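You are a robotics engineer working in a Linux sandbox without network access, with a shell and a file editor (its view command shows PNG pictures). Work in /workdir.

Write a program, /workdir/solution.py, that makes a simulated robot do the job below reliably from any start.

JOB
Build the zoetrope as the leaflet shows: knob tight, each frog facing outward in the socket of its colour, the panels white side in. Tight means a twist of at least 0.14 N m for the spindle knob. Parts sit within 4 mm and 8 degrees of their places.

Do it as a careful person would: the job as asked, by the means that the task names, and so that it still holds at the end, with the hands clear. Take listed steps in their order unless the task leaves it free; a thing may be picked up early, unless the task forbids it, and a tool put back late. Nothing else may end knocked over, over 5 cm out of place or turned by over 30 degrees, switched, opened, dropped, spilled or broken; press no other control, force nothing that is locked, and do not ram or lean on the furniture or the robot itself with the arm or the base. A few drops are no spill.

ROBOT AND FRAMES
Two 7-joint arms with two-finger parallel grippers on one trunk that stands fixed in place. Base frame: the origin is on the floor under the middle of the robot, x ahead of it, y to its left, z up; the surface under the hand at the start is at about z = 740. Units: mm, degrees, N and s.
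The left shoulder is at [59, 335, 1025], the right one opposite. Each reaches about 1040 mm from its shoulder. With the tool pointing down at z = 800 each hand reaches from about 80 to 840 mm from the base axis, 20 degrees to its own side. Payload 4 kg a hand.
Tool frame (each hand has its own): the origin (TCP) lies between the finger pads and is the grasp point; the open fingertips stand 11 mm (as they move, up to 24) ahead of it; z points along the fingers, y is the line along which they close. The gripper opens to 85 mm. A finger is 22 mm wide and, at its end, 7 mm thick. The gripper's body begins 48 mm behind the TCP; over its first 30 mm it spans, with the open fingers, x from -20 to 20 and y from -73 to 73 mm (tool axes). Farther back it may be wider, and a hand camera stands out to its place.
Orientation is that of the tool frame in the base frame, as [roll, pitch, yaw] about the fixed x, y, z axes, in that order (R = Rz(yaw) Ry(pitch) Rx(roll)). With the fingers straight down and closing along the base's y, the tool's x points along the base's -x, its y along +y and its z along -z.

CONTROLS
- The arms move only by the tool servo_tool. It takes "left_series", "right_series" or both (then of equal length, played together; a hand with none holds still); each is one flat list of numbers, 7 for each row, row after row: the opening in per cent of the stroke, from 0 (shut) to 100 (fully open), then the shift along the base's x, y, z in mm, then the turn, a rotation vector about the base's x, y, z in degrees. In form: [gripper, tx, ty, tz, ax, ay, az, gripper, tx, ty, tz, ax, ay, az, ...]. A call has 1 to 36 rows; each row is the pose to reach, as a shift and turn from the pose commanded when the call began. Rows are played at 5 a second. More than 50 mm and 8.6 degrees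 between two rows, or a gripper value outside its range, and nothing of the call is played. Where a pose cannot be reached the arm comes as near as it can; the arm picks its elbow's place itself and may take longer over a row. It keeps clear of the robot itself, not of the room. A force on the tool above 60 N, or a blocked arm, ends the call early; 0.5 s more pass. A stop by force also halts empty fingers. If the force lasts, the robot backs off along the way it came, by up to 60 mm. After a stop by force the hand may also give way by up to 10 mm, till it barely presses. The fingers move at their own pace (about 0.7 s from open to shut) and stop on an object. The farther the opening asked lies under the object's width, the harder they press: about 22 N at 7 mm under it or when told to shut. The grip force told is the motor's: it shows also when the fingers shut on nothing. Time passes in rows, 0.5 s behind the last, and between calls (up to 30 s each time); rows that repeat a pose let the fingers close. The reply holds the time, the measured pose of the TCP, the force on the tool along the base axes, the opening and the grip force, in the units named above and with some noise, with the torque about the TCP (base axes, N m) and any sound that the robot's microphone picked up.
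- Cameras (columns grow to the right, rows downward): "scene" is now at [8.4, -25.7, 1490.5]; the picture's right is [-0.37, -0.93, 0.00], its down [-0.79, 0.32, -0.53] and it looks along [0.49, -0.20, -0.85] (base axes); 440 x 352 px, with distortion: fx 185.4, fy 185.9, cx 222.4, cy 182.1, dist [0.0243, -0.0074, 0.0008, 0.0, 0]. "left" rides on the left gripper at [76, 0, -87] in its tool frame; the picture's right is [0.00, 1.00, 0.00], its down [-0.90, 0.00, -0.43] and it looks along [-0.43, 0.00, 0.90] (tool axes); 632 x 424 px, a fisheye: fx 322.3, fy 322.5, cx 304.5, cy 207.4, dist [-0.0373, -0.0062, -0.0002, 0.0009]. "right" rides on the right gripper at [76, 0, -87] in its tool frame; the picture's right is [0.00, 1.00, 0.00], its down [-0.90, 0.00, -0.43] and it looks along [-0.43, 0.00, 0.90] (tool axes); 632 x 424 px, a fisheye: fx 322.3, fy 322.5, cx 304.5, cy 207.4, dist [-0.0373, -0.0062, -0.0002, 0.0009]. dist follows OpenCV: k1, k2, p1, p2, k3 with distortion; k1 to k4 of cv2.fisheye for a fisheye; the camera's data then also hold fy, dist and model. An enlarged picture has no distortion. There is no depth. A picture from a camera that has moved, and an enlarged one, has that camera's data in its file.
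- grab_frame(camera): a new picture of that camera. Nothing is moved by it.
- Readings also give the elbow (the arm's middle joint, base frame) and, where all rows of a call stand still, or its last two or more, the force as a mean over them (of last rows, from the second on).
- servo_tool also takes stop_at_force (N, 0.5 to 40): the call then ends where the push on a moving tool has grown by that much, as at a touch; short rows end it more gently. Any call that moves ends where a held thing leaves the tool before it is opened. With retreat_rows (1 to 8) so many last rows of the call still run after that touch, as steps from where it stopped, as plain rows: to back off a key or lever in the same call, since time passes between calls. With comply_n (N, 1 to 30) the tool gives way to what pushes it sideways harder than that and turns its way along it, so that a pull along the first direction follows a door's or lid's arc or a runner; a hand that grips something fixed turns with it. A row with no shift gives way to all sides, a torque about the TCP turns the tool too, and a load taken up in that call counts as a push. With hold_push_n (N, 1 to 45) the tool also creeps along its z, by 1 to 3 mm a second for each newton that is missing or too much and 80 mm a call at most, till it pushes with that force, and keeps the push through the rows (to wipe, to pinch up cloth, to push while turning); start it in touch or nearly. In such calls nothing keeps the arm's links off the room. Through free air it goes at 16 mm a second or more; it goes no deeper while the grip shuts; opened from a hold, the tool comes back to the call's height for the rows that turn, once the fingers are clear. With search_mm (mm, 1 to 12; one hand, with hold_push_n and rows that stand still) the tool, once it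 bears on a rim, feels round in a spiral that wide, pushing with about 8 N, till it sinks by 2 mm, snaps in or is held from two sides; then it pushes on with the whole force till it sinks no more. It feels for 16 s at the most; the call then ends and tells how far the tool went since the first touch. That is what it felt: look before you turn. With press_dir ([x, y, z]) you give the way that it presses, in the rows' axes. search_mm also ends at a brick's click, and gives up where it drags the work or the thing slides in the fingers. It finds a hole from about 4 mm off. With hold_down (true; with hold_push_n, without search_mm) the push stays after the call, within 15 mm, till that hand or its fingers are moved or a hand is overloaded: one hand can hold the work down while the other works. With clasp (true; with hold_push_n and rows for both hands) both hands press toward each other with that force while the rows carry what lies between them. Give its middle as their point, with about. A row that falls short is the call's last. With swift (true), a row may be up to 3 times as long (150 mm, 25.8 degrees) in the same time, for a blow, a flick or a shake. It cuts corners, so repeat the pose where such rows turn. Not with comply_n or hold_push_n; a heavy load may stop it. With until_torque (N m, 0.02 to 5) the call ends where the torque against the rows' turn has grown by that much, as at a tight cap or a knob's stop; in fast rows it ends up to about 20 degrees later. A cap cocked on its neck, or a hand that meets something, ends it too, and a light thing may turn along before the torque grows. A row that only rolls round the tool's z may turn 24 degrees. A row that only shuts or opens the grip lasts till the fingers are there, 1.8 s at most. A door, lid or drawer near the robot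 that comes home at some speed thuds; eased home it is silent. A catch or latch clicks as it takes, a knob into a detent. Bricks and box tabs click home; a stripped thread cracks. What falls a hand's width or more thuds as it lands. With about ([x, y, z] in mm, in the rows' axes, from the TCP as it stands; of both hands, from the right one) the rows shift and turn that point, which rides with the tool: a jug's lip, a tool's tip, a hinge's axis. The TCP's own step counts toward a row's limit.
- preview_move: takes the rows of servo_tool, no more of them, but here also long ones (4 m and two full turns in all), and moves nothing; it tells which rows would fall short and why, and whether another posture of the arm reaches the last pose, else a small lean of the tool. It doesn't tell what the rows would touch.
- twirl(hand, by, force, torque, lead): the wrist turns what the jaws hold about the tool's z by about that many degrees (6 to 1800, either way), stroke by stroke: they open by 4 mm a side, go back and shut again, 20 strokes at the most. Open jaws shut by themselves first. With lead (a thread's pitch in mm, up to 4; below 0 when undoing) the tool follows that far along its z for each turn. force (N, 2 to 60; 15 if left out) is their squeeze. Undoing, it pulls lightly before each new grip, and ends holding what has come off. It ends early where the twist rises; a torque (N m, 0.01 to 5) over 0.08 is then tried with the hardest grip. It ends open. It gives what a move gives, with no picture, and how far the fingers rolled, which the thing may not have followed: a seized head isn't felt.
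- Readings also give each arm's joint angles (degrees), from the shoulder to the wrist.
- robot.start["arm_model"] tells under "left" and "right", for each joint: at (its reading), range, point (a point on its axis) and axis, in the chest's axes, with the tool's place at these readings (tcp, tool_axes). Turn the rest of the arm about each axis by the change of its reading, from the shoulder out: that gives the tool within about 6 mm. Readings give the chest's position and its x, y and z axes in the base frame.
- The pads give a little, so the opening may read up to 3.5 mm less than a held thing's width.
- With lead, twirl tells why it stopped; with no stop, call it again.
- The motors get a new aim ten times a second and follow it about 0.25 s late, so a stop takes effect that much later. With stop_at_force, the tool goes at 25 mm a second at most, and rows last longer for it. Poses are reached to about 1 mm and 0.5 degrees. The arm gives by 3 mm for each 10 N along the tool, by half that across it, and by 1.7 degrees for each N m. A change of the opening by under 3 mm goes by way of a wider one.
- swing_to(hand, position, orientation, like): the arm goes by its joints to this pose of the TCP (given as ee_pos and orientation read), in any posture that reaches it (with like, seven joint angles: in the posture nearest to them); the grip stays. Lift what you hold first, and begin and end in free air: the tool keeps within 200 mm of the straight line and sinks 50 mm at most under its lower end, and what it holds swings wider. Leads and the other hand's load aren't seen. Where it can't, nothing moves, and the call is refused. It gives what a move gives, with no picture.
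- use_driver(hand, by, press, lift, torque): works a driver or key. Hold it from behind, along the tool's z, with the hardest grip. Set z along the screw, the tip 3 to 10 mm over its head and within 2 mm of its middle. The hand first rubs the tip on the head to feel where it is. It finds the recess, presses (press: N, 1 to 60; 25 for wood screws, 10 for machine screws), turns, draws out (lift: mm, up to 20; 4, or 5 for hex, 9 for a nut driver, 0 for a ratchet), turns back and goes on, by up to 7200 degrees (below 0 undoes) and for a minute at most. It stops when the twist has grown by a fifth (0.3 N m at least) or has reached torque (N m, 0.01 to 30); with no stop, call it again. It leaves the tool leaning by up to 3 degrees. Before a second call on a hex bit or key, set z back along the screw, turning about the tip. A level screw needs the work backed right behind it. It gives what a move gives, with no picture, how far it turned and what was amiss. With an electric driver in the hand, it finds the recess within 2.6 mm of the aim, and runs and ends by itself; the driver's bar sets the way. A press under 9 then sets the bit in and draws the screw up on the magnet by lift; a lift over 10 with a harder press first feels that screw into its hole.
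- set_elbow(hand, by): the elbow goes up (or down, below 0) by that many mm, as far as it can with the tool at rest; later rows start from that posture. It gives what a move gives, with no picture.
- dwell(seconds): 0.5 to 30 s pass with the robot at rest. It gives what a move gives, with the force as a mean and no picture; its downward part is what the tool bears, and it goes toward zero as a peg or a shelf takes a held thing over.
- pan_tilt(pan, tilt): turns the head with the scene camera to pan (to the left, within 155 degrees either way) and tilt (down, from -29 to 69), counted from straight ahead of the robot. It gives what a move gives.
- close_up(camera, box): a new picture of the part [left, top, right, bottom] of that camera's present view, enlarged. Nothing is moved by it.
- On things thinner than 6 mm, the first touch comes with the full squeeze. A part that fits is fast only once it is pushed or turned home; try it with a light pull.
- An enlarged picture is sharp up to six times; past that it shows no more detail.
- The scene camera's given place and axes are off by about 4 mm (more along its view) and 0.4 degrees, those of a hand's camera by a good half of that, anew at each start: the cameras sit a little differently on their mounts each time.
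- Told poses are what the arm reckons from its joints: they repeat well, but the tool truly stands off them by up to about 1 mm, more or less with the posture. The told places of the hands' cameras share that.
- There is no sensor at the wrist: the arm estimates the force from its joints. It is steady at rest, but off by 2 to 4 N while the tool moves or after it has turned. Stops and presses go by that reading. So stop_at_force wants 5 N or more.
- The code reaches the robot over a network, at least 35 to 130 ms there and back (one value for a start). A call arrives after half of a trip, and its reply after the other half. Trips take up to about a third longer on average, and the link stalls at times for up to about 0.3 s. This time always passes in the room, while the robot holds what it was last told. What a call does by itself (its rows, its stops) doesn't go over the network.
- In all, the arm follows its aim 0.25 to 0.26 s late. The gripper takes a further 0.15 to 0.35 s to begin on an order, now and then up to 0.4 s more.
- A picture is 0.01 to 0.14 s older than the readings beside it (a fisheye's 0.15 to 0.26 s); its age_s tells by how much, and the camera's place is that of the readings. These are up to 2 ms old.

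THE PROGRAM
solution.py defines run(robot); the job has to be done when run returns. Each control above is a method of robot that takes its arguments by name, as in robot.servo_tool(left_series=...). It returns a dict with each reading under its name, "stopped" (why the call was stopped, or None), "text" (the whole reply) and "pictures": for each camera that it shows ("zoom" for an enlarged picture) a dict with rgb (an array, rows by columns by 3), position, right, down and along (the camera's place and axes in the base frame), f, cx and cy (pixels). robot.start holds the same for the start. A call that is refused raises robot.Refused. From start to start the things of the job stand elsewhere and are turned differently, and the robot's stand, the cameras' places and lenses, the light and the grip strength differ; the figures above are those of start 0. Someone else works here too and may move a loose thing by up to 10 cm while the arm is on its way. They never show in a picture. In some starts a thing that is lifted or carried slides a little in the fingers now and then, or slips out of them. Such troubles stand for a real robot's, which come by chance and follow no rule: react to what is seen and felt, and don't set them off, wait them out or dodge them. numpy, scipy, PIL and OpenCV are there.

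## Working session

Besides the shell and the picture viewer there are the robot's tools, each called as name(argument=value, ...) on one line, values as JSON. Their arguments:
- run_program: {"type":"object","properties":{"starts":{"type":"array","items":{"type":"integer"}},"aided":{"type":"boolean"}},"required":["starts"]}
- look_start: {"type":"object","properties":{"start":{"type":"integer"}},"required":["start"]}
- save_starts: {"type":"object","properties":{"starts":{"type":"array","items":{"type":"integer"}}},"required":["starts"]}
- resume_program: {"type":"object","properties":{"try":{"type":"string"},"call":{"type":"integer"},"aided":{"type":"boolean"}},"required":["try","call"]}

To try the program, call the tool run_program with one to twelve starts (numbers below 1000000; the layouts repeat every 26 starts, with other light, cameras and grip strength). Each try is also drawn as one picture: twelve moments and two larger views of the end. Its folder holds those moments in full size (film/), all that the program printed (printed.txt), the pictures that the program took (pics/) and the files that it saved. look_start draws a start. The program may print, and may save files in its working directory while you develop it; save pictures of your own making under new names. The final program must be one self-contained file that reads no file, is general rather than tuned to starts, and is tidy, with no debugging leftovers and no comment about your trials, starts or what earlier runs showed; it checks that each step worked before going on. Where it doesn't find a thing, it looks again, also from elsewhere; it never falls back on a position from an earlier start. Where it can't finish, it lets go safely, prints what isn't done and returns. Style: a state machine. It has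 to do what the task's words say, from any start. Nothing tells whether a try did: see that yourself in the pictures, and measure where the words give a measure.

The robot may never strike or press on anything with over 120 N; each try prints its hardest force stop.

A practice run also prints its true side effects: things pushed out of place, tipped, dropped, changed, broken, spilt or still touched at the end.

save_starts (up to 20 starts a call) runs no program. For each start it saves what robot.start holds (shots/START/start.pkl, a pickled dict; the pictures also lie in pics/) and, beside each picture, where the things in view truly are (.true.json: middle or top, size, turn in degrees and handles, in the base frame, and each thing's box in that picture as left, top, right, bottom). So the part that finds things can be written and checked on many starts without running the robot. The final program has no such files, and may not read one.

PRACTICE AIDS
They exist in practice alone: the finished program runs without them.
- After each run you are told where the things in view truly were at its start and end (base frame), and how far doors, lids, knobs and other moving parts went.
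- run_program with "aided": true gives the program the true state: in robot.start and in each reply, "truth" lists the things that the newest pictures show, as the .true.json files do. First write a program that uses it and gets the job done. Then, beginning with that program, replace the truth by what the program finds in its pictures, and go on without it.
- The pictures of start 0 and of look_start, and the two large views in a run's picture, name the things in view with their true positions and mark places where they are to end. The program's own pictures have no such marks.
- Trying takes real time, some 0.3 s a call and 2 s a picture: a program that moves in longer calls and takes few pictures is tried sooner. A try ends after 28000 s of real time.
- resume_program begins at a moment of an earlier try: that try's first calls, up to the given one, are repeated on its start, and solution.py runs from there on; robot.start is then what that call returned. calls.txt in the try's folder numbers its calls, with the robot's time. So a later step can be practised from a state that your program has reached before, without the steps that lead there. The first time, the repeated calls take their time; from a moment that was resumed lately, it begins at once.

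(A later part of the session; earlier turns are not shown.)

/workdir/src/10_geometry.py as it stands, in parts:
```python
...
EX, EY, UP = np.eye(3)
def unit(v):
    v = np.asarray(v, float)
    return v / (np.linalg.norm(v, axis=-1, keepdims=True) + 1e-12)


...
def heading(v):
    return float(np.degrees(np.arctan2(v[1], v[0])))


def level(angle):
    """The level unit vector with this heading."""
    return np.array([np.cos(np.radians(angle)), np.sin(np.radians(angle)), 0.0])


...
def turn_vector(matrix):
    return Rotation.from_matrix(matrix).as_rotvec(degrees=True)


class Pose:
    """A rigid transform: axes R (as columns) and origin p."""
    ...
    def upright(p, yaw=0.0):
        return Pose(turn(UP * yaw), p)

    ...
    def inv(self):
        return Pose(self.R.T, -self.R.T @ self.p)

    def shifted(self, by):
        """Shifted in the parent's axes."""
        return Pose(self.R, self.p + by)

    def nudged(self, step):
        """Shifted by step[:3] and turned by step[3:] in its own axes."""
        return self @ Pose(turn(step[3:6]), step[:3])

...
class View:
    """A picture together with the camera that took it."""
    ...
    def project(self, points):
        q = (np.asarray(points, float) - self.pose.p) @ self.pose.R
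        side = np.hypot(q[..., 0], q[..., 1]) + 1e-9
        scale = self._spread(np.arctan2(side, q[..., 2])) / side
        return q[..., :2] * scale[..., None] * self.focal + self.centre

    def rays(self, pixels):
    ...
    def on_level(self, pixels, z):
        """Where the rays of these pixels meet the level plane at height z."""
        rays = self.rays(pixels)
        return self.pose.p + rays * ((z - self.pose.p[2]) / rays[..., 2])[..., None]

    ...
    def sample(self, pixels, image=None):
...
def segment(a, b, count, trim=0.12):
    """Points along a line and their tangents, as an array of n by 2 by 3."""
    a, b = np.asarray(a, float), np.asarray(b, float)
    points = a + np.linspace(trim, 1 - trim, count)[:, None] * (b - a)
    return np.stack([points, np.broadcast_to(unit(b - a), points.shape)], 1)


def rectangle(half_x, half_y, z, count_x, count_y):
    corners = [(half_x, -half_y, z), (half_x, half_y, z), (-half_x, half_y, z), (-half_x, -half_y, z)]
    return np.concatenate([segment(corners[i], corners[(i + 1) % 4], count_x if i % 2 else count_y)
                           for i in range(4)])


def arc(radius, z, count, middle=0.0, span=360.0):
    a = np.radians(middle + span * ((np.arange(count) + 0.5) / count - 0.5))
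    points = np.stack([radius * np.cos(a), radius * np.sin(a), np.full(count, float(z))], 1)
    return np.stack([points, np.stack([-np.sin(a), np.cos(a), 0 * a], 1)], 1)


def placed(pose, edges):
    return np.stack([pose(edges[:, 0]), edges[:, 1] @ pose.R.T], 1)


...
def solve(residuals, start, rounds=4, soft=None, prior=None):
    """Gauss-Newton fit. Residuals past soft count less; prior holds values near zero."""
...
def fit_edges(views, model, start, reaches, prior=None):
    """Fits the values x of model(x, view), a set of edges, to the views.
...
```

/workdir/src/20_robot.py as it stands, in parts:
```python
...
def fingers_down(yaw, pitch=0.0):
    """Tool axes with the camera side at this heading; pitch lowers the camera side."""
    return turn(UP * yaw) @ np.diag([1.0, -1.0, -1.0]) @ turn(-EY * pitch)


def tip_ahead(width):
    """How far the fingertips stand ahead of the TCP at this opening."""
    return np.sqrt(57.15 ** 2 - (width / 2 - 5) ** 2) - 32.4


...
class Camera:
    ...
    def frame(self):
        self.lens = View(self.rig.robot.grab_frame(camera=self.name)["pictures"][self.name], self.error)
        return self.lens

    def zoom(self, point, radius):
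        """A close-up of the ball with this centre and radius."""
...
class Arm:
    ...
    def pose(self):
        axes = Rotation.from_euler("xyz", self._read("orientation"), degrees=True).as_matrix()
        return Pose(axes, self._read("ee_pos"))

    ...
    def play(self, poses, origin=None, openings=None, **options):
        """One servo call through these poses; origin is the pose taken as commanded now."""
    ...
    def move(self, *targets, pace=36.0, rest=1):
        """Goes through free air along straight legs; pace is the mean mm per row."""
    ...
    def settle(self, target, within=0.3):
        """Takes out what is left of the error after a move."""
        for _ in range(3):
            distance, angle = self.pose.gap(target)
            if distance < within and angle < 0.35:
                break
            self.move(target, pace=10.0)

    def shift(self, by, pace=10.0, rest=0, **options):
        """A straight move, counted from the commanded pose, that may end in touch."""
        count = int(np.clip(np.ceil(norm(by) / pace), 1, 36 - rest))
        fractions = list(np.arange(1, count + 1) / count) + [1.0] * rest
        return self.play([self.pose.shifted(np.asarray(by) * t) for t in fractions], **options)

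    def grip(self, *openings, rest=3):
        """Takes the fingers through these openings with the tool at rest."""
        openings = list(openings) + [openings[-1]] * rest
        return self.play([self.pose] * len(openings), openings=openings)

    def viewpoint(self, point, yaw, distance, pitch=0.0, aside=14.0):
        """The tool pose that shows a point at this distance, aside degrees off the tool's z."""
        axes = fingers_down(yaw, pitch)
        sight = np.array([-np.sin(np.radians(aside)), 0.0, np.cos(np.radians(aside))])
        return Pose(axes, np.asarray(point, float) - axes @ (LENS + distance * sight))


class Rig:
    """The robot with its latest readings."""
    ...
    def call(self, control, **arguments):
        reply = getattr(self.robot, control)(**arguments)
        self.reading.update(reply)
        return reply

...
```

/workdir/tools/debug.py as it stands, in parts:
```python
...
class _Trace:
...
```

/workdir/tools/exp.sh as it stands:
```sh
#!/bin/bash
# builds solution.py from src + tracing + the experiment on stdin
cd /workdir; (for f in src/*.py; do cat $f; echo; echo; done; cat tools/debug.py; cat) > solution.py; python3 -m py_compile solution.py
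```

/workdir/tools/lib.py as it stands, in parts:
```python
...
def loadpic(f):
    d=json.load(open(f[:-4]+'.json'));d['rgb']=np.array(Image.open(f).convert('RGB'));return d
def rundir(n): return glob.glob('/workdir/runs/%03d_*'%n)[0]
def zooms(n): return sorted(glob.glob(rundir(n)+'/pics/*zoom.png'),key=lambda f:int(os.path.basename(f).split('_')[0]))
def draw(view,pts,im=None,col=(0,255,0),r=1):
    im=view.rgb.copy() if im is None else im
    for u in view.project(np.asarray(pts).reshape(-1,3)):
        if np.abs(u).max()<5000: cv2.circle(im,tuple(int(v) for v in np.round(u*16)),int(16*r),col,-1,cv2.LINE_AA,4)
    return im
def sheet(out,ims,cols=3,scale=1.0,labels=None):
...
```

View /workdir/pics/a.png

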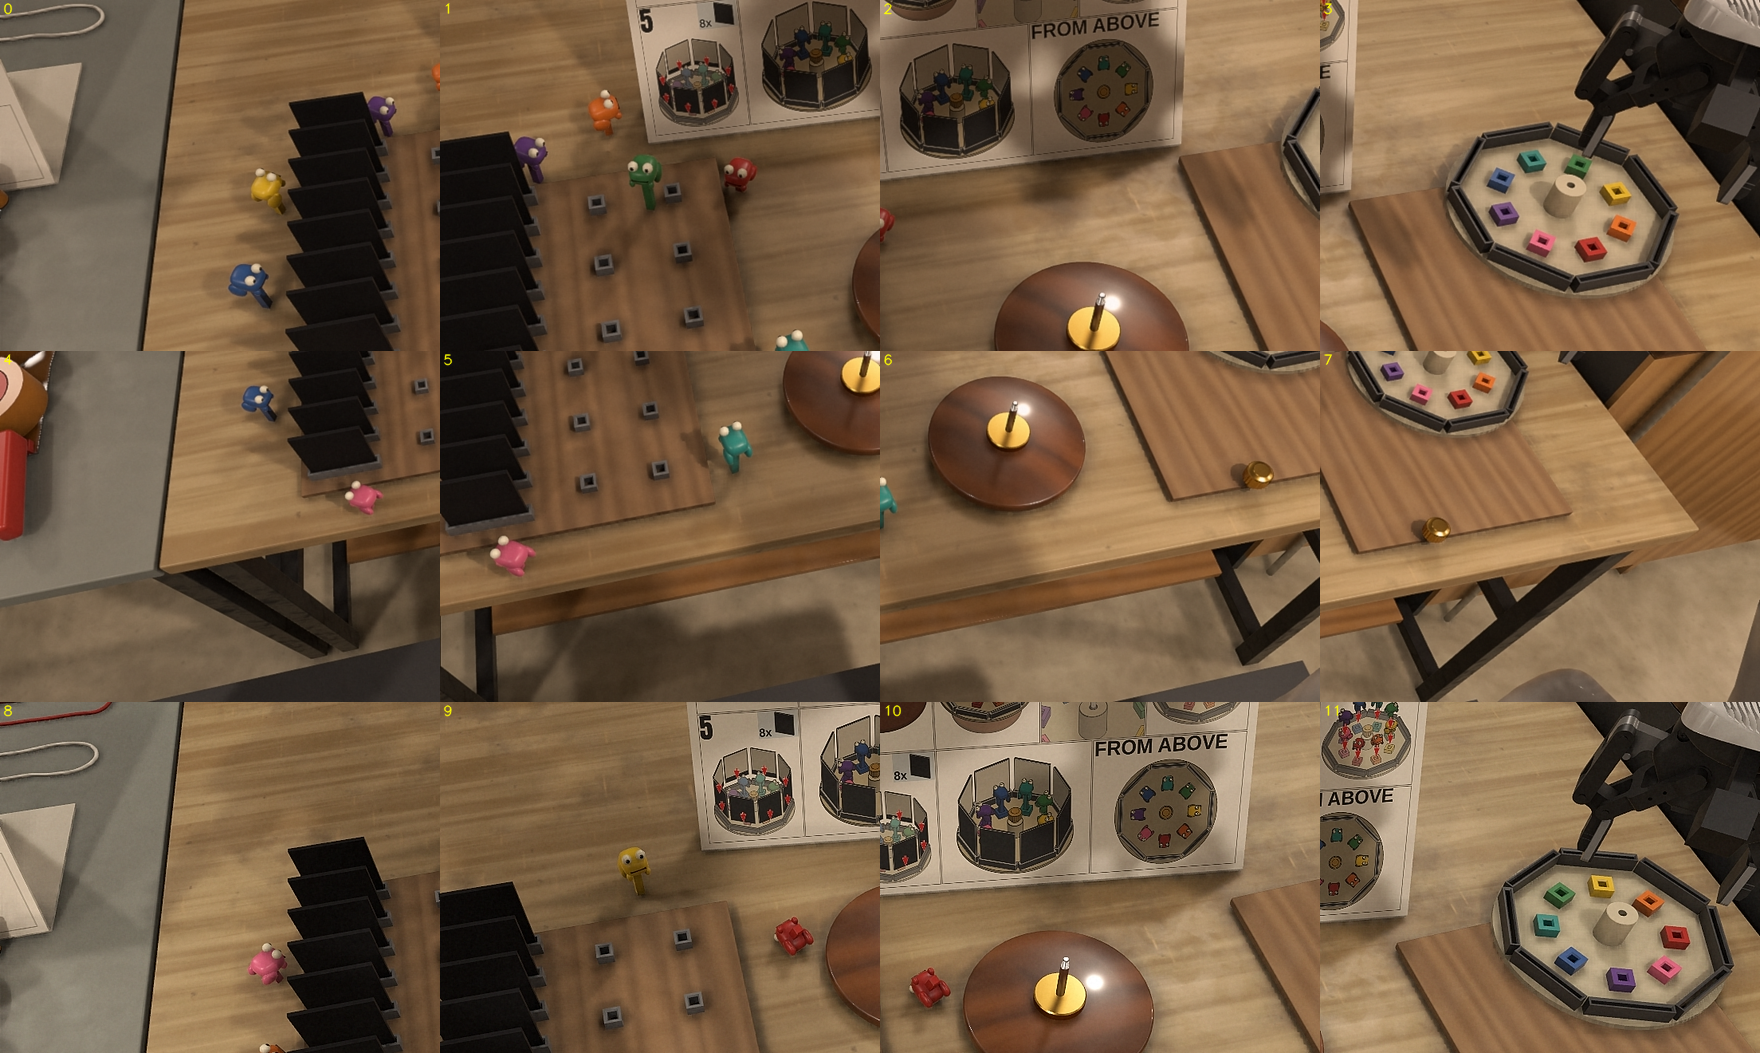

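```bash
cd /workdir; cat > tools/fit5.py <<'E'
from lib import *
Z=zooms(6);cal=Pose().nudged(pickle.load(open('/workdir/tools/cal8.pkl','rb')))
V=[View(loadpic(f),cal) for f in Z[14:23]]
def sides(r,z0,z1,h,n): return np.concatenate([segment(level(h+s)*r+UP*z0,level(h+s)*r+UP*z1,n) for s in(90,-90)])
def model(x,v):
    P=Pose(p=[x[0],x[1],740]);h=heading(v.pose.p-P.p)
    rb,zb,rc,zc,rs,zs,rt,zt=x[2:]
    return placed(P,np.concatenate([arc(rb,zb,40,h+180,200),arc(rc,zc,30,h+180,200),sides(rs,zc,zs,h,10),arc(rs,zs,10,h,180),arc(rt,zt,12)]))
x=[406,-211,87,13,22,33,4,73,2.3,82]
x,s=fit_edges(V,model,x,[3,2,2,1,1,.5,.4],prior=[0,0]+[.001]*8);print(x,s)
ims=[draw(v,model(x,v)[:,0],r=1.5) for v in (V[0],V[1],V[6],V[7])]
f=sorted(glob.glob(rundir(6)+'/pics/*right.png'))[-5];v=View(loadpic(f),cal);ims.append(v.rgb)
print(f,v.on_level([[305,150],[315,150],[305,160]],760))
sheet('a',ims,3,.8)
E
python3 tools/fit5.py
```

```text
[ 406.52 -211.08   86.97   15.86   22.71   32.82    3.93   73.17    2.01   82.86] 0.8929936305732484
/workdir/runs/006_start8/pics/057_right.png [[ 621.09 -390.8   760.  ]
 [ 621.1  -381.73  760.  ]
 [ 630.65 -390.85  760.  ]]
```

View /workdir/pics/a.png

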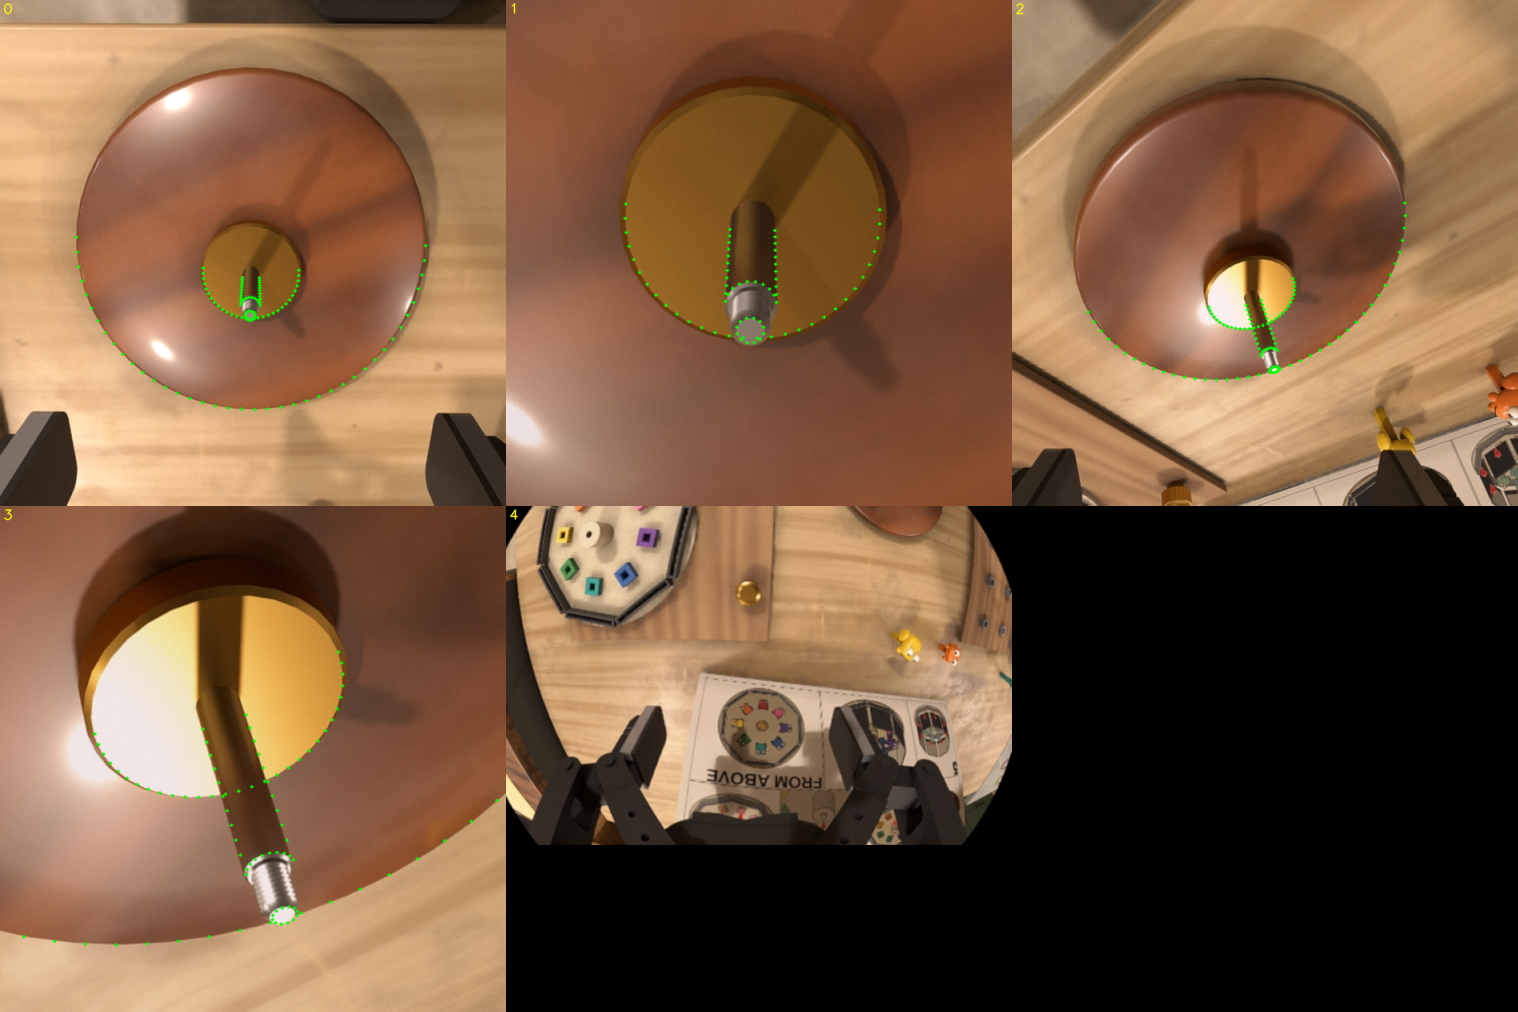

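```bash
cd /workdir
cat >> src/10_geometry.py <<'E'


LEVEL = (0, 0, 30, 30, 30, 0)
FREE = (0.02,) * 6


def fit_pose(views, edges, pose, reaches, prior=FREE):
    """Refines the pose of a rigid thing. edges(pose, view) gives its edges in its own frame.

    prior tells how firmly each of the six freedoms is held at the given pose.
    """
    step, share = np.zeros(6), 0.0
    for reach in reaches:
        own = {view: edges(pose.nudged(step), view) for view in views}
        seen = [view for view in views if len(own[view])]
        if not seen:
            return pose, 0.0
        step, share = fit_edges(seen, lambda x, view: placed(pose.nudged(x), own[view]), step, [reach], prior)
    return pose.nudged(step), share
E
cat > src/30_parts.py <<'E'
# --------------------------------------------------------------------------
# The parts' shapes, in mm, each in its own frame with z up
# --------------------------------------------------------------------------

COLOURS = ("red", "orange", "yellow", "green", "teal", "blue", "purple", "pink")
STATIONS = [Pose.upright((0, 0, 0), 45 * k) for k in range(8)]

FOOT_RADIUS, COLLAR_TOP, SPINDLE_TOP = 87.0, 32.0, 82.0
PLATTER_RADIUS, PLATTER_FLOOR = 119.0, 6.0
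HUB_RADIUS, HUB_TOP = 16.0, 40.0
SOCKET_RING, SOCKET_HALF, SOCKET_TOP = 66.0, 10.85, 17.0
SLOT_RING, SLOT_HALF, SLOT_TOP = 106.0, (5.3, 41.3), 22.0

SOCKET_EDGES = placed(Pose(p=EX * SOCKET_RING), np.concatenate([
    rectangle(SOCKET_HALF, SOCKET_HALF, SOCKET_TOP, 6, 6), rectangle(5.75, 5.75, SOCKET_TOP, 3, 3)]))
SLOT_EDGES = placed(Pose(p=EX * SLOT_RING), rectangle(*SLOT_HALF, SLOT_TOP, 2, 12))
PLATTER_EDGES = np.concatenate(
    [placed(station, edges) for station in STATIONS for edges in (SOCKET_EDGES, SLOT_EDGES)])


def flanks(radius, low, high, bearing, count):
    """The two sides of an upright cylinder seen from this bearing."""
    return np.concatenate([segment(level(bearing + side) * radius + UP * low,
                                   level(bearing + side) * radius + UP * high, count) for side in (90, -90)])


def foot_edges(pose, view):
    bearing = heading(pose.inv()(view.pose.p))
    return np.concatenate([arc(FOOT_RADIUS, 15, 40, bearing + 180, 220), arc(22.7, COLLAR_TOP, 30, bearing, 240),
                           flanks(3.95, COLLAR_TOP, 72, bearing, 10), arc(2.0, SPINDLE_TOP, 10)])


def finger_edges(side, width):
    """The edges of one finger's pad, in the tool frame, as the hand camera sees them."""
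    tip, inner = tip_ahead(width), width / 2
    lines = [((11, 6.5, -6), (11, 6.5, -37.4), 10), ((9.7, 0.8, -1.65), (9.7, 5.7, -1.65), 8),
             ((4, 0, 0), (-4, 0, 0), 6), ((-11, 0, -7), (-11, 0, -24), 10),
             ((11, 2.3, -37.45), (11, 5.7, -37.45), 3)]
    return np.concatenate([segment(*((np.add(end, (0, inner, tip)) * (1, side, 1)) for end in (a, b)), count)
                           for a, b, count in lines])
E
cat > src/40_vision.py <<'E'
# --------------------------------------------------------------------------
# Finding things in pictures
# --------------------------------------------------------------------------

def mount_error(view, tool, width):
    """The hand camera's offset from its told place, from how it sees the open fingers."""
    view.pose = view.told
    edges = np.concatenate([finger_edges(side, width) for side in (-1, 1)])
    tip, inner = tip_ahead(width), width / 2
    outline = np.array([(11, 6.5, -6), (11, 6.5, -10), (9.7, 4.5, -1.65), (9.7, 2, -1.65), (4, 0, 0), (-2, 0, 0),
                        (-11, 0, -8), (-11, 0, -14), (-11, 0, -20)]) + (0, inner, tip)
    core = np.array([4.0, inner, tip - 18])
    shifts = np.array(list(itertools.product(np.arange(-6, 6.1, 0.75), repeat=3)))
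    brightness = np.log(view.smooth.sum(2) + 30)
    contrast = 0
    for side in (-1, 1):
        at = view.project(tool(outline * (1, side, 1) + shifts[:, None]))
        inward = 2.5 * unit(view.project(tool(core * (1, side, 1) + shifts[:, None])) - at)
        step = view.sample(at - inward, brightness) - view.sample(at + inward, brightness)
        contrast = contrast + np.clip(step, -0.5, 0.8).sum(1)
    start = tool @ Pose(p=shifts[np.argmax(contrast)])
    seen, share = fit_pose([view], lambda *_: edges, start, (1.2, 0.8, 0.6), (0.01, 0.01, 0.01, 0.5, 0.5, 0.5))
    return view.told.inv() @ tool @ seen.inv() @ view.told, share
E
cat > tools/t1.py <<'E'
from lib import *
for s in range(26):
  d=pickle.load(open(f'/workdir/shots/{s}/start.pkl','rb'));o=[]
  for h in('left','right'):
    T=Pose(Rotation.from_euler('xyz',d[h+'_orientation'],degrees=True).as_matrix(),d[h+'_ee_pos'])
    e,sh=mount_error(View(d['pictures'][h]),T,85.0)
    o+=[e.p,turn_vector(e.R),round(sh,2),d[h+'_grip_width']]
  print(s,*o)
E
python3 tools/t1.py
```

```text
0 [-0.54  3.05 -0.01] [ 0.18  0.08 -0.05] 0.97 85.0 [-0.88 -0.13  1.43] [ 0.13 -0.04 -0.13] 0.96 85.0
1 [-1.65  1.14  0.47] [-0.04  0.37  0.08] 0.92 85.3 [-0.39 -0.92  5.59] [ 0.02  0.33 -0.12] 0.97 85.3
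2 [ 1.13  1.24 -2.56] [ 0.23 -0.05  0.1 ] 1.0 85.0 [-2.26  0.11  2.24] [ 0.09 -0.01 -0.03] 0.99 85.0
3 [-1.42  2.56 -1.93] [-0.16  0.17 -0.14] 0.97 85.3 [ 0.89 -0.31  3.42] [-0.1   0.13  0.13] 0.96 85.3
4 [ 0.17  0.72 -3.14] [ 0.09  0.18 -0.25] 0.92 85.3 [1.25 0.6  4.28] [ 0.04 -0.09  0.08] 0.97 85.3
5 [1.9  3.02 5.07] [-0.1   0.27  0.26] 1.0 85.3 [ 1.29 -1.26 -1.87] [ 0.01  0.04 -0.09] 0.97 85.3
6 [-0.17 -0.68  0.13] [ 0.04  0.51 -0.2 ] 0.99 85.2 [ 0.93 -1.63  0.32] [-0.14  0.38  0.1 ] 0.97 85.2
7 [ 1.51  0.24 -2.49] [-0.05  0.09 -0.05] 1.0 85.1 [2.22 2.28 1.04] [ 0.14 -0.04  0.15] 0.93 85.1
8 [-1.56  1.39 -1.51] [-0.02  0.27  0.12] 0.99 85.1 [ 1.36  0.79 -2.92] [-0.07  0.03 -0.19] 0.97 85.1
9 [1.21 0.7  0.41] [ 0.04  0.11 -0.07] 0.99 85.2 [-2.78  0.32  0.29] [-0.11  0.36 -0.09] 0.95 85.2
10 [-0.04  1.78  2.8 ] [-0.14  0.12 -0.11] 1.0 85.2 [ 2.39 -1.42 -0.15] [-0.22  0.01 -0.18] 0.96 85.2
11 [ 1.81  1.26 -3.59] [ 0.18 -0.1  -0.06] 1.0 85.1 [0.26 1.6  3.25] [-0.11  0.24 -0.34] 0.96 85.1
12 [-0.06  3.8   4.61] [-0.18  0.04 -0.91] 0.5 85.3 [-2.77 -1.61  6.62] [-0.09  0.13  0.41] 0.97 85.3
13 [-1.09  0.93 -2.47] [-0.15 -0.01 -0.11] 0.93 85.1 [-2.63 -0.51 -0.91] [-0.06  0.16 -0.07] 0.95 85.1
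14 [0.99 1.89 0.94] [-0.17  0.21  0.02] 0.92 85.2 [-0.91 -3.27  3.67] [0.27 0.34 0.15] 0.96 85.2
15 [-0.2   0.56  1.71] [-0.09  0.3   0.21] 0.99 85.1 [ 2.54 -0.71  0.14] [-0.47 -0.4  -0.02] 0.64 85.1
16 [-1.46 -0.56  2.63] [-0.09  0.33 -0.09] 0.97 85.2 [ 2.23  0.92 -1.14] [-0.15  0.2   0.03] 0.95 85.2
17 [-3.68 -0.36 -2.45] [0.01 0.1  0.08] 1.0 85.2 [-0.07  0.57  3.36] [ 0.08 -0.15 -0.01] 0.96 85.2
18 [ 0.67  2.46 -3.62] [-0.06 -0.07 -0.  ] 0.99 85.3 [-0.36  2.89 -1.99] [-0.14  0.07  0.01] 0.96 85.3
19 [-0.94  1.47 -0.97] [ 0.07  0.17 -0.07] 0.99 85.1 [1.9  0.71 3.72] [0.02 0.3  0.05] 1.0 85.1
20 [-0.42 -1.01  1.51] [ 0.18  0.26 -0.27] 0.99 85.2 [0.34 0.06 4.23] [-0.    0.05  0.15] 0.97 85.2
21 [1.12 1.93 0.29] [0.16 0.14 0.01] 0.96 85.2 [-0.21  0.87  4.74] [-0.19  0.08 -0.24] 0.99 85.2
22 [ 0.23  0.32 -1.95] [ 0.04 -0.03 -0.35] 0.95 85.1 [-1.76  1.26  3.58] [0.08 0.08 0.06] 0.95 85.1
23 [-0.1   2.5  -0.16] [0.11 0.17 0.02] 0.99 85.1 [ 0.82  1.   -0.35] [-0.16  0.45 -0.09] 1.0 85.1
24 [ 2.42  0.42 -4.9 ] [-0.18  0.2   1.08] 0.78 85.1 [-2.02 -1.24 -5.08] [-0.3   0.15 -0.04] 0.95 85.1
25 [-0.97  2.37  2.8 ] [-0.15  0.09  0.22] 0.99 85.3 [-1.69  0.26  0.21] [0.38 0.43 0.02] 0.99 85.3
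```

```bash
cd /workdir; tools/exp.sh <<'E'
def run(robot):
    rig=Rig(_Trace(robot));L,R=rig.arms['left'],rig.arms['right']
    for a in (L,R): a.camera.error,sh=mount_error(a.camera.lens,a.pose,85.)
    yaw=90
    K=np.array([583,-393,762.])
    for y,p in ((90,0),(90,40),(0,15),(-60,35)):
        R.move(R.viewpoint(K,y,200,p,20),rest=2);R.camera.zoom(K,30)
    foot=Pose(p=[406,-210,740])
    R.move(R.viewpoint(foot.p+UP*50,yaw,220),rest=2)
    v=R.camera.zoom(foot.p+UP*30,95)
    foot,sh=fit_pose([v],foot_edges,foot,(3,2,1,.6),(0,0,.5,30,30,30));print('foot',foot.p,sh)
    P=Pose.upright([495,-567,751],166)
    R.move(R.viewpoint(P.p,yaw,270),rest=2)
    v=R.camera.zoom(P.p,100)
    P,sh=fit_pose([v],lambda *_:PLATTER_EDGES,P,(3,2,1,.6),FREE);print('platter',P.p,P.yaw,P.tilt,sh)
    G=Pose(fingers_down(yaw),P.p+UP*36)
    R.opening=60;R.move(G.shifted(UP*40),G,pace=25);R.settle(G)
    R.grip(0,rest=4)
    R.move(G.shifted(UP*110),pace=20,rest=3)
    v=R.camera.zoom(R.pose([0,0,25]),100)
    H,sh=fit_pose([v],lambda *_:PLATTER_EDGES,P.shifted(UP*110),(3,2,1,.6),FREE);print('held',H.p,H.yaw,H.tilt,sh)
    H=R.pose.inv()@H
    T=Pose.upright(foot.p+UP*120,P.yaw)@H.inv()
    R.move(T,pace=25);T=T.shifted(-UP*32);R.move(T,pace=15);R.settle(T)
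    v=R.camera.zoom(R.pose([0,0,25]),100)
    H2,sh=fit_pose([v],lambda *_:PLATTER_EDGES,R.pose@H,(2,1,.6),FREE);print('held',H2.p,H2.yaw,H2.tilt,sh)
    R.shift(-UP*20,pace=3,stop_at_force=8)
    R.shift(-UP*42,pace=5,stop_at_force=10)
    print('at',(R.pose@H).p)
    R.camera.frame()
    if (R.pose@H).p[2]<776:
        R.grip(60);R.move(R.pose.shifted(UP*120))
        v=R.camera.zoom(foot.p+UP*40,100)
        H2,sh=fit_pose([v],lambda *_:PLATTER_EDGES,Pose.upright(foot.p+UP*32,P.yaw),(3,2,1,.6),FREE);print('set',H2.p,H2.yaw,H2.tilt,sh)
E
```

```text
(no output)
```

run_program(starts=[8])

```text
start 8: the program ran to its end; ended at 50 s after 32 calls; force stops 0; side effects: none; picture: runs/009_start8/film.png
truly, at the start (base frame, mm): zoetrope foot middle [406.0, -210.0, 781.0], turned -66.0 degrees; zoetrope platter middle [495.0, -567.0, 771.0], turned -104.0 degrees; hopping frog middle [552.0, 284.0, 761.0], turned 87.0 degrees; drum panel middle [351.0, 189.0, 801.0], turned -93.0 degrees; hopping frog middle [640.0, -94.0, 767.0], turned -5.0 degrees; drum panel middle [389.0, 187.0, 801.0], turned -93.0 degrees; hopping frog middle [630.0, -192.0, 773.0], turned 58.0 degrees; drum panel middle [427.0, 185.0, 801.0], turned -93.0 degrees; hopping frog middle [310.0, 65.0, 777.0], turned -27.0 degrees; drum panel middle [465.0, 183.0, 801.0], turned -93.0 degrees; hopping frog middle [687.0, 148.0, 779.0], turned 126.0 degrees; drum panel middle [503.0, 181.0, 801.0], turned -93.0 degrees; hopping frog middle [365.0, 35.0, 787.0], turned -50.0 degrees; drum panel middle [541.0, 179.0, 801.0], turned -93.0 degrees; hopping frog middle [478.0, 89.0, 781.0], turned 6.0 degrees; drum panel middle [579.0, 177.0, 801.0], turned -93.0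 degrees
truly, at the end (base frame, mm): zoetrope foot middle [406.0, -210.0, 781.0], turned -66.0 degrees; zoetrope platter middle [406.0, -210.0, 792.0], turned -104.0 degrees; hopping frog middle [552.0, 284.0, 761.0], turned 87.0 degrees; drum panel middle [351.0, 189.0, 801.0], turned -93.0 degrees; hopping frog middle [640.0, -94.0, 767.0], turned -5.0 degrees; drum panel middle [389.0, 187.0, 801.0], turned -93.0 degrees; hopping frog middle [630.0, -192.0, 773.0], turned 58.0 degrees; drum panel middle [427.0, 185.0, 801.0], turned -93.0 degrees; hopping frog middle [310.0, 65.0, 777.0], turned -27.0 degrees; drum panel middle [465.0, 183.0, 801.0], turned -93.0 degrees; hopping frog middle [687.0, 148.0, 779.0], turned 126.0 degrees; drum panel middle [503.0, 181.0, 801.0], turned -93.0 degrees; hopping frog middle [365.0, 35.0, 787.0], turned -50.0 degrees; drum panel middle [541.0, 179.0, 801.0], turned -93.0 degrees; hopping frog middle [478.0, 89.0, 781.0], turned 6.0 degrees; drum panel middle [579.0, 177.0, 801.0], turned -93.0 degrees
26.8 w47 servo r [496.4,-568.2,786.8] [179.9,0.1,90.0] F[-3.3,-2.9,2.8] T0.02 w60.5/0.1 q[-45,47,-27,94,28,45,95]  
  #16 t27.8 w48 servo r [496.4,-568.3,786.7] [179.9,0.1,90.0] F[-3.2,-2.8,2.8] T0.06 w60.5/0.0 q[-45,47,-27,94,28,45,95]  
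  #17 t28.7 w49 servo r [495.7,-568.4,787.2] [179.9,0.1,90.0] F[-3.1,-2.6,2.6] T-0.01 w60.5/0.0 q[-45,46,-27,94,28,45,95]  
  #18 t30.9 w53 servo r [495.6,-568.4,787.1] [-180.0,0.1,90.0] F[-4.2,-2.7,2.7] T0.11 w31.6/30.8 q[-45,46,-27,94,28,45,95]  
  #19 t33.3 w58 servo r [496.3,-568.8,897.0] [-180.0,-0.3,90.1] F[-2.7,-1.9,-0.6] T-0.09 w31.6/30.2 q[-48,38,-32,87,22,60,100]  
  #20 close_up right z6
held [ 497.2 -568.7  860.8] 166.2498443531642 0.3527636371514608 0.705078125
  #21 t37.2 w66 servo r [406.3,-211.3,897.1] [-180.0,-0.3,90.1] F[-3.9,-2.4,-0.2] T0.04 w31.6/30.7 q[-9,23,-37,113,18,48,52]  
  #22 t38.5 w70 servo r [406.7,-210.5,863.8] [-179.8,0.2,90.1] F[-2.0,-3.0,-0.7] T0.11 w31.6/31.2 q[-6,27,-34,115,22,43,48]  
  #23 t39.5 w72 servo r [406.9,-210.5,864.9] [-179.9,0.2,90.1] F[-2.0,-3.3,-1.0] T-0.02 w31.6/31.1 q[-6,27,-35,115,22,43,48]  
  #24 t40.5 w74 servo r [406.2,-211.5,865.1] [-179.9,0.2,90.1] F[-1.9,-3.2,-0.9] T-0.03 w31.6/31.1 q[-7,27,-35,115,22,43,48]  
  #25 t41.4 w76 servo r [407.1,-210.9,864.3] [-179.5,-0.4,89.5] F[-2.6,-3.5,-1.0] T0.07 w31.6/30.8 q[-7,27,-35,115,21,43,49]  
  #26 close_up right z7
held [ 407.7 -210.5  828.1] 165.7571927640343 0.5124741790499008 0.666015625
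  #27 t43.5 w81 servo r [406.3,-211.4,843.9] [-179.3,-0.4,89.6] F[-1.7,0.2,-3.5] T0.19 w31.6/30.4 q[-6,29,-33,116,24,40,47] {'stop_at_force': 8} 
  #28 t46.0 w86 servo r [406.3,-211.3,808.5] [-179.6,-0.4,89.6] F[-1.2,-0.4,-1.7] T-0.21 w31.6/31.2 q[-3,33,-29,119,28,34,43] {'stop_at_force': 10} {'stopped': "stopped in row 9 (right hand): the force on the tool changed by as much as was asked; the commanded pose now lies on the row's line,as far along as the tool got",'stopped in row 9 (right hand)': "the force on the tool changed by as much as was asked; the commanded pose now lies on the row's line,as far along as the tool got"}
at [ 406.9 -211.1  772.2]
  #29 grab_frame right z7
  #30 t48.0 w91 servo r [407.3,-211.4,808.4] [-179.5,-0.4,89.6] F[-1.0,0.3,0.5] T-0.1 w60.5/0.0 q[-3,33,-29,119,28,34,43]  
  #31 t49.6 w93 servo r [407.1,-211.2,928.1] [-179.6,-0.4,89.6] F[-0.3,1.0,-0.7] T-0.37 w60.5/0.0 q[-11,21,-39,110,15,54,54]  
  #32 close_up right z8
set [ 407.5 -210.8  771.8] 165.80485912189434 0.20008735342069436 0.8898128898128899
```

```bash
cd /workdir; grep -v close_up runs/009_start8/printed.txt | sed 's/ q\[[^]]*\]//' | tail -n +5 | head -18; python3 - <<'E'
import sys; sys.path.insert(0,'tools')
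from lib import *
Z=zooms(9)
sheet('a',[loadpic(f)['rgb'] for f in Z[:4]+Z[6:]],4,.6)
E
```

```text
  #9 t17.5 w30 servo r [490.5,-319.1,888.0] [-165.3,0.9,27.3] F[-3.9,-3.7,2.4] T-0.08 w85.1/0.1  
  #10 t20.6 w34 servo r [406.0,-233.1,916.9] [-179.8,0.0,89.9] F[-2.6,-2.4,2.9] T0.01 w85.1/0.2  
foot [ 407.5 -211.1  740.4] 0.76
  #12 t23.7 w41 servo r [494.8,-577.7,925.7] [-179.8,0.0,89.9] F[-3.5,-1.6,2.2] T0.17 w85.1/0.0  
platter [ 496.1 -568.4  750.8] 166.15276303892907 0.2074607806683845 0.980561555075594
  #14 t25.9 w45 servo r [496.3,-568.1,786.4] [-180.0,0.1,90.0] F[-3.2,-3.0,3.0] T0.04 w60.5/0.1  
  #15 t26.8 w47 servo r [496.4,-568.2,786.8] [179.9,0.1,90.0] F[-3.3,-2.9,2.8] T0.02 w60.5/0.1  
  #16 t27.8 w48 servo r [496.4,-568.3,786.7] [179.9,0.1,90.0] F[-3.2,-2.8,2.8] T0.06 w60.5/0.0  
  #17 t28.7 w49 servo r [495.7,-568.4,787.2] [179.9,0.1,90.0] F[-3.1,-2.6,2.6] T-0.01 w60.5/0.0  
  #18 t30.9 w53 servo r [495.6,-568.4,787.1] [-180.0,0.1,90.0] F[-4.2,-2.7,2.7] T0.11 w31.6/30.8  
  #19 t33.3 w58 servo r [496.3,-568.8,897.0] [-180.0,-0.3,90.1] F[-2.7,-1.9,-0.6] T-0.09 w31.6/30.2  
held [ 497.2 -568.7  860.8] 166.2498443531642 0.3527636371514608 0.705078125
  #21 t37.2 w66 servo r [406.3,-211.3,897.1] [-180.0,-0.3,90.1] F[-3.9,-2.4,-0.2] T0.04 w31.6/30.7  
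  #22 t38.5 w70 servo r [406.7,-210.5,863.8] [-179.8,0.2,90.1] F[-2.0,-3.0,-0.7] T0.11 w31.6/31.2  
  #23 t39.5 w72 servo r [406.9,-210.5,864.9] [-179.9,0.2,90.1] F[-2.0,-3.3,-1.0] T-0.02 w31.6/31.1  
  #24 t40.5 w74 servo r [406.2,-211.5,865.1] [-179.9,0.2,90.1] F[-1.9,-3.2,-0.9] T-0.03 w31.6/31.1  
  #25 t41.4 w76 servo r [407.1,-210.9,864.3] [-179.5,-0.4,89.5] F[-2.6,-3.5,-1.0] T0.07 w31.6/30.8  
held [ 407.7 -210.5  828.1] 165.7571927640343 0.5124741790499008 0.666015625
```

View /workdir/pics/a.png

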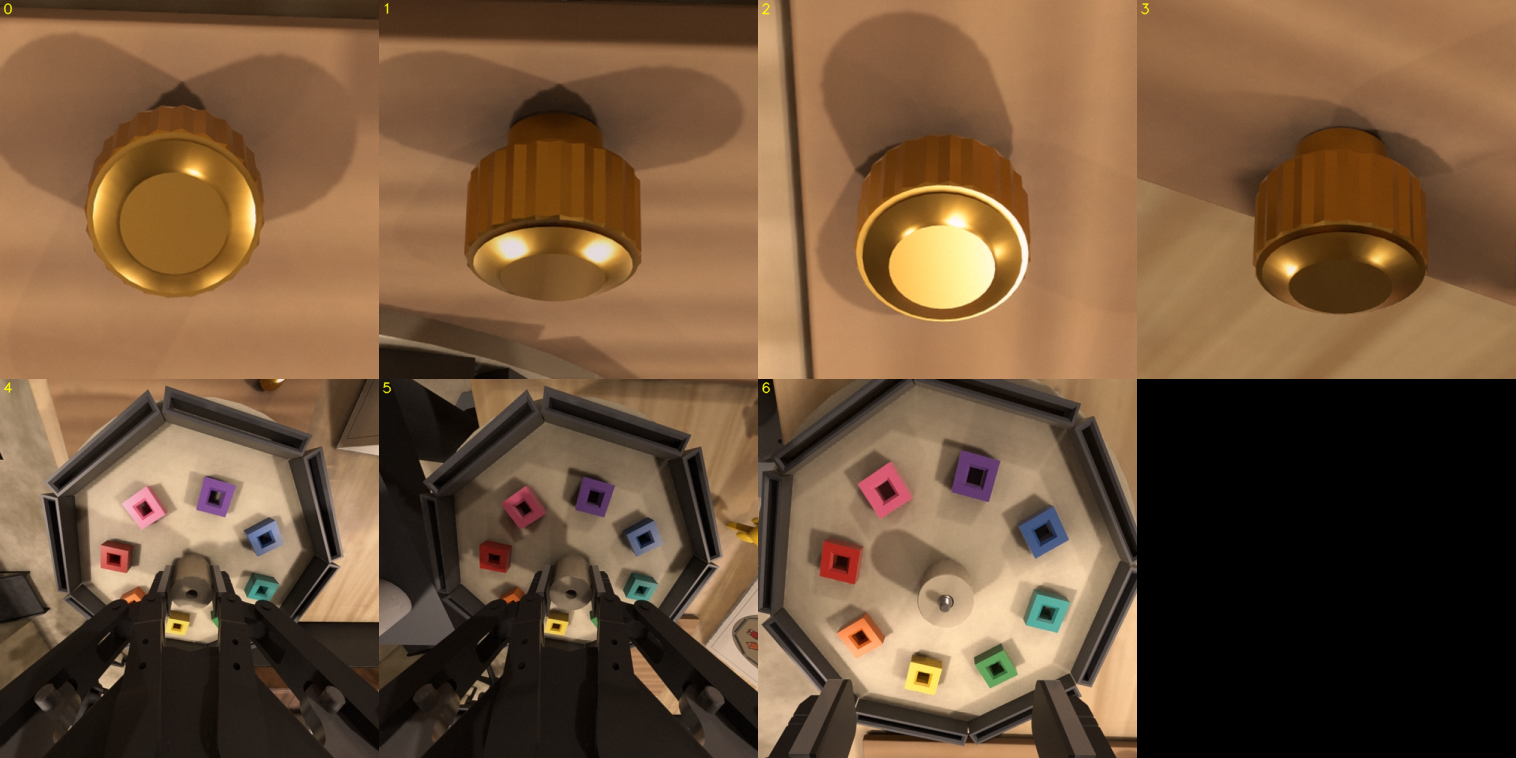

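```bash
cd /workdir; cat > tools/fit6.py <<'E'
from lib import *
Z=zooms(9);cal=Pose().nudged([1.36,.79,-2.92,-.07,.03,-.19])
V=[View(loadpic(f),cal) for f in Z[:4]]
def model(x,v):
    k=V.index(v);P=Pose(p=np.r_[x[:2],751]+x[10+3*k:13+3*k]);h=heading(v.pose.p-P.p)
    r,z0,rn,rt,zt,r2,z2,rr=x[2:10]
    E=[arc(r,z0,20,h,150),arc(rt,zt,20),arc(r2,z2,20,h,200)]
    if k in(1,3): E+=[flanks(r,z0,z2-1,h,8),arc(rn,0,10,h,150)]
    return placed(P,np.concatenate(E))
r=np.array([V[0].rays([291,372]),V[2].rays([307,445]),V[1].rays([291,462]),V[3].rays([339,478])]);o=np.array([V[i].pose.p for i in(0,2,1,3)])
A=sum(np.eye(3)-np.outer(d,d) for d in r);b=sum((np.eye(3)-np.outer(d,d))@p for d,p in zip(r,o));top=np.linalg.solve(A,b);print(top)
h=top[2]-751
x=np.r_[top[:2],15,8,8,9,h,13.3,h-3,0,np.zeros(12)]
x,s=fit_edges(V,model,x,[2,2,1,1,.5,.4],prior=[0,0]+[.001]*8+[.5]*12);print(x,s)
E
python3 tools/fit6.py; tail -3 runs/009_start8/calls.txt
```

```text
[ 581.06 -392.39  777.61]
[ 581.12 -392.48   14.      5.96    7.48    8.23   26.27   12.52   24.01    0.      0.05    0.52   -0.1     0.32   -0.21    0.35    0.57   -0.37   -0.42   -0.94    0.05
    0.59] 0.678082191780822
30 48.0 s servo_tool
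31 49.6 s servo_tool
32 49.7 s close_up
```

```bash
cd /workdir; tools/exp.sh <<'E'
def run(robot):
    rig=Rig(_Trace(robot));L,R=rig.arms['left'],rig.arms['right']
    R.camera.error=Pose().nudged([1.36,.79,-2.92,-.07,.03,-.19])
    for d in [EX*.25]*5+[-EX*.25]*5+[EY*.25]*4+[0*EX]*2:
        R.shift(d,rest=1)
    for d in [EY*.25]*4+[0*EX]*2:
        R.play([R.pose.shifted(d+UP*4),R.pose.shifted(d),R.pose.shifted(d)])
    G=Pose(fingers_down(90),[581.1,-392.2,751+30.5])
    R.opening=50;R.move(G.shifted(UP*100),G,pace=25)
    R.grip(0,rest=4)
    H=R.pose.inv()@Pose(p=[581.1,-392.2,751])
    T=Pose(p=[407.3,-211,850])@H.inv()
    R.move(G.shifted(UP*100),T,T.shifted(-UP*24),pace=25)
    R.camera.zoom(R.pose([0,0,25]),30)
    print('knob',(R.pose@H).p)
    R.shift(-UP*14,pace=2,stop_at_force=6)
    print('knob',(R.pose@H).p)
    R.camera.zoom(R.pose([0,0,25]),30)
    for i in range(4):
        r=rig.call('twirl',hand='right',by=720,lead=1.0,torque=0.2)
        print('knob',(R.pose@H).p)
        R.camera.zoom(R.pose([0,0,25]),30)
        print(r['text'].split('head pan')[0].split('right_elbow')[1],r['stopped'])
        if r['stopped']: break
    print(' '*2000)
E
```

```text
(no output)
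```

resume_program(try="009_start8", call=32)

```text
start 8: the program ran to its end; ended at 284 s after 39 calls; force stops 0; side effects: none; picture: runs/010_start8/film.png
truly, at the start (base frame, mm): zoetrope foot middle [406.0, -210.0, 781.0], turned -66.0 degrees; zoetrope platter middle [495.0, -567.0, 771.0], turned -104.0 degrees; hopping frog middle [552.0, 284.0, 761.0], turned 87.0 degrees; drum panel middle [351.0, 189.0, 801.0], turned -93.0 degrees; hopping frog middle [640.0, -94.0, 767.0], turned -5.0 degrees; drum panel middle [389.0, 187.0, 801.0], turned -93.0 degrees; hopping frog middle [630.0, -192.0, 773.0], turned 58.0 degrees; drum panel middle [427.0, 185.0, 801.0], turned -93.0 degrees; hopping frog middle [310.0, 65.0, 777.0], turned -27.0 degrees; drum panel middle [465.0, 183.0, 801.0], turned -93.0 degrees; hopping frog middle [687.0, 148.0, 779.0], turned 126.0 degrees; drum panel middle [503.0, 181.0, 801.0], turned -93.0 degrees; hopping frog middle [365.0, 35.0, 787.0], turned -50.0 degrees; drum panel middle [541.0, 179.0, 801.0], turned -93.0 degrees; hopping frog middle [478.0, 89.0, 781.0], turned 6.0 degrees; drum panel middle [579.0, 177.0, 801.0], turned -93.0 degrees
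truly, at the end (base frame, mm): zoetrope foot middle [407.0, -210.0, 781.0], turned -66.0 degrees; zoetrope platter middle [407.0, -210.0, 792.0], turned -104.0 degrees; hopping frog middle [552.0, 284.0, 761.0], turned 87.0 degrees; drum panel middle [351.0, 189.0, 801.0], turned -93.0 degrees; hopping frog middle [640.0, -94.0, 767.0], turned -5.0 degrees; drum panel middle [389.0, 187.0, 801.0], turned -93.0 degrees; hopping frog middle [630.0, -192.0, 773.0], turned 58.0 degrees; drum panel middle [427.0, 185.0, 801.0], turned -93.0 degrees; hopping frog middle [310.0, 65.0, 777.0], turned -27.0 degrees; drum panel middle [465.0, 183.0, 801.0], turned -93.0 degrees; hopping frog middle [687.0, 148.0, 779.0], turned 126.0 degrees; drum panel middle [503.0, 181.0, 801.0], turned -93.0 degrees; hopping frog middle [365.0, 35.0, 787.0], turned -50.0 degrees; drum panel middle [541.0, 179.0, 801.0], turned -93.0 degrees; hopping frog middle [478.0, 89.0, 781.0], turned 6.0 degrees; drum panel middle [579.0, 177.0, 801.0], turned -93.0 degrees
#38 t283.5 w279 twirl r [407.2,-210.9,848.3] [179.3,-1.4,-140.3] F[1.6,2.0,-1.0] T0.09 w42.0/0.1 q[50,30,43,117,-29,45,-128] {'by': 720,'lead': 1.0,'torque': 0.2} {'stopped': 'the twist at the wrist rose to the torque asked for','fingers rolled': 252.0,'strokes': 4}
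knob [ 406.2 -211.3  817.8]
  #39 close_up right z5
: [202.8, -168.9, 1386.3]
chest position: [-0.1, -0.1, 1024.7]
chest axes: [[1.0, 0.0, 0.0], [0.0, 1.0, 0.0], [0.0, 0.0, 1.0]]
 the twist at the wrist rose to the torque asked for
```

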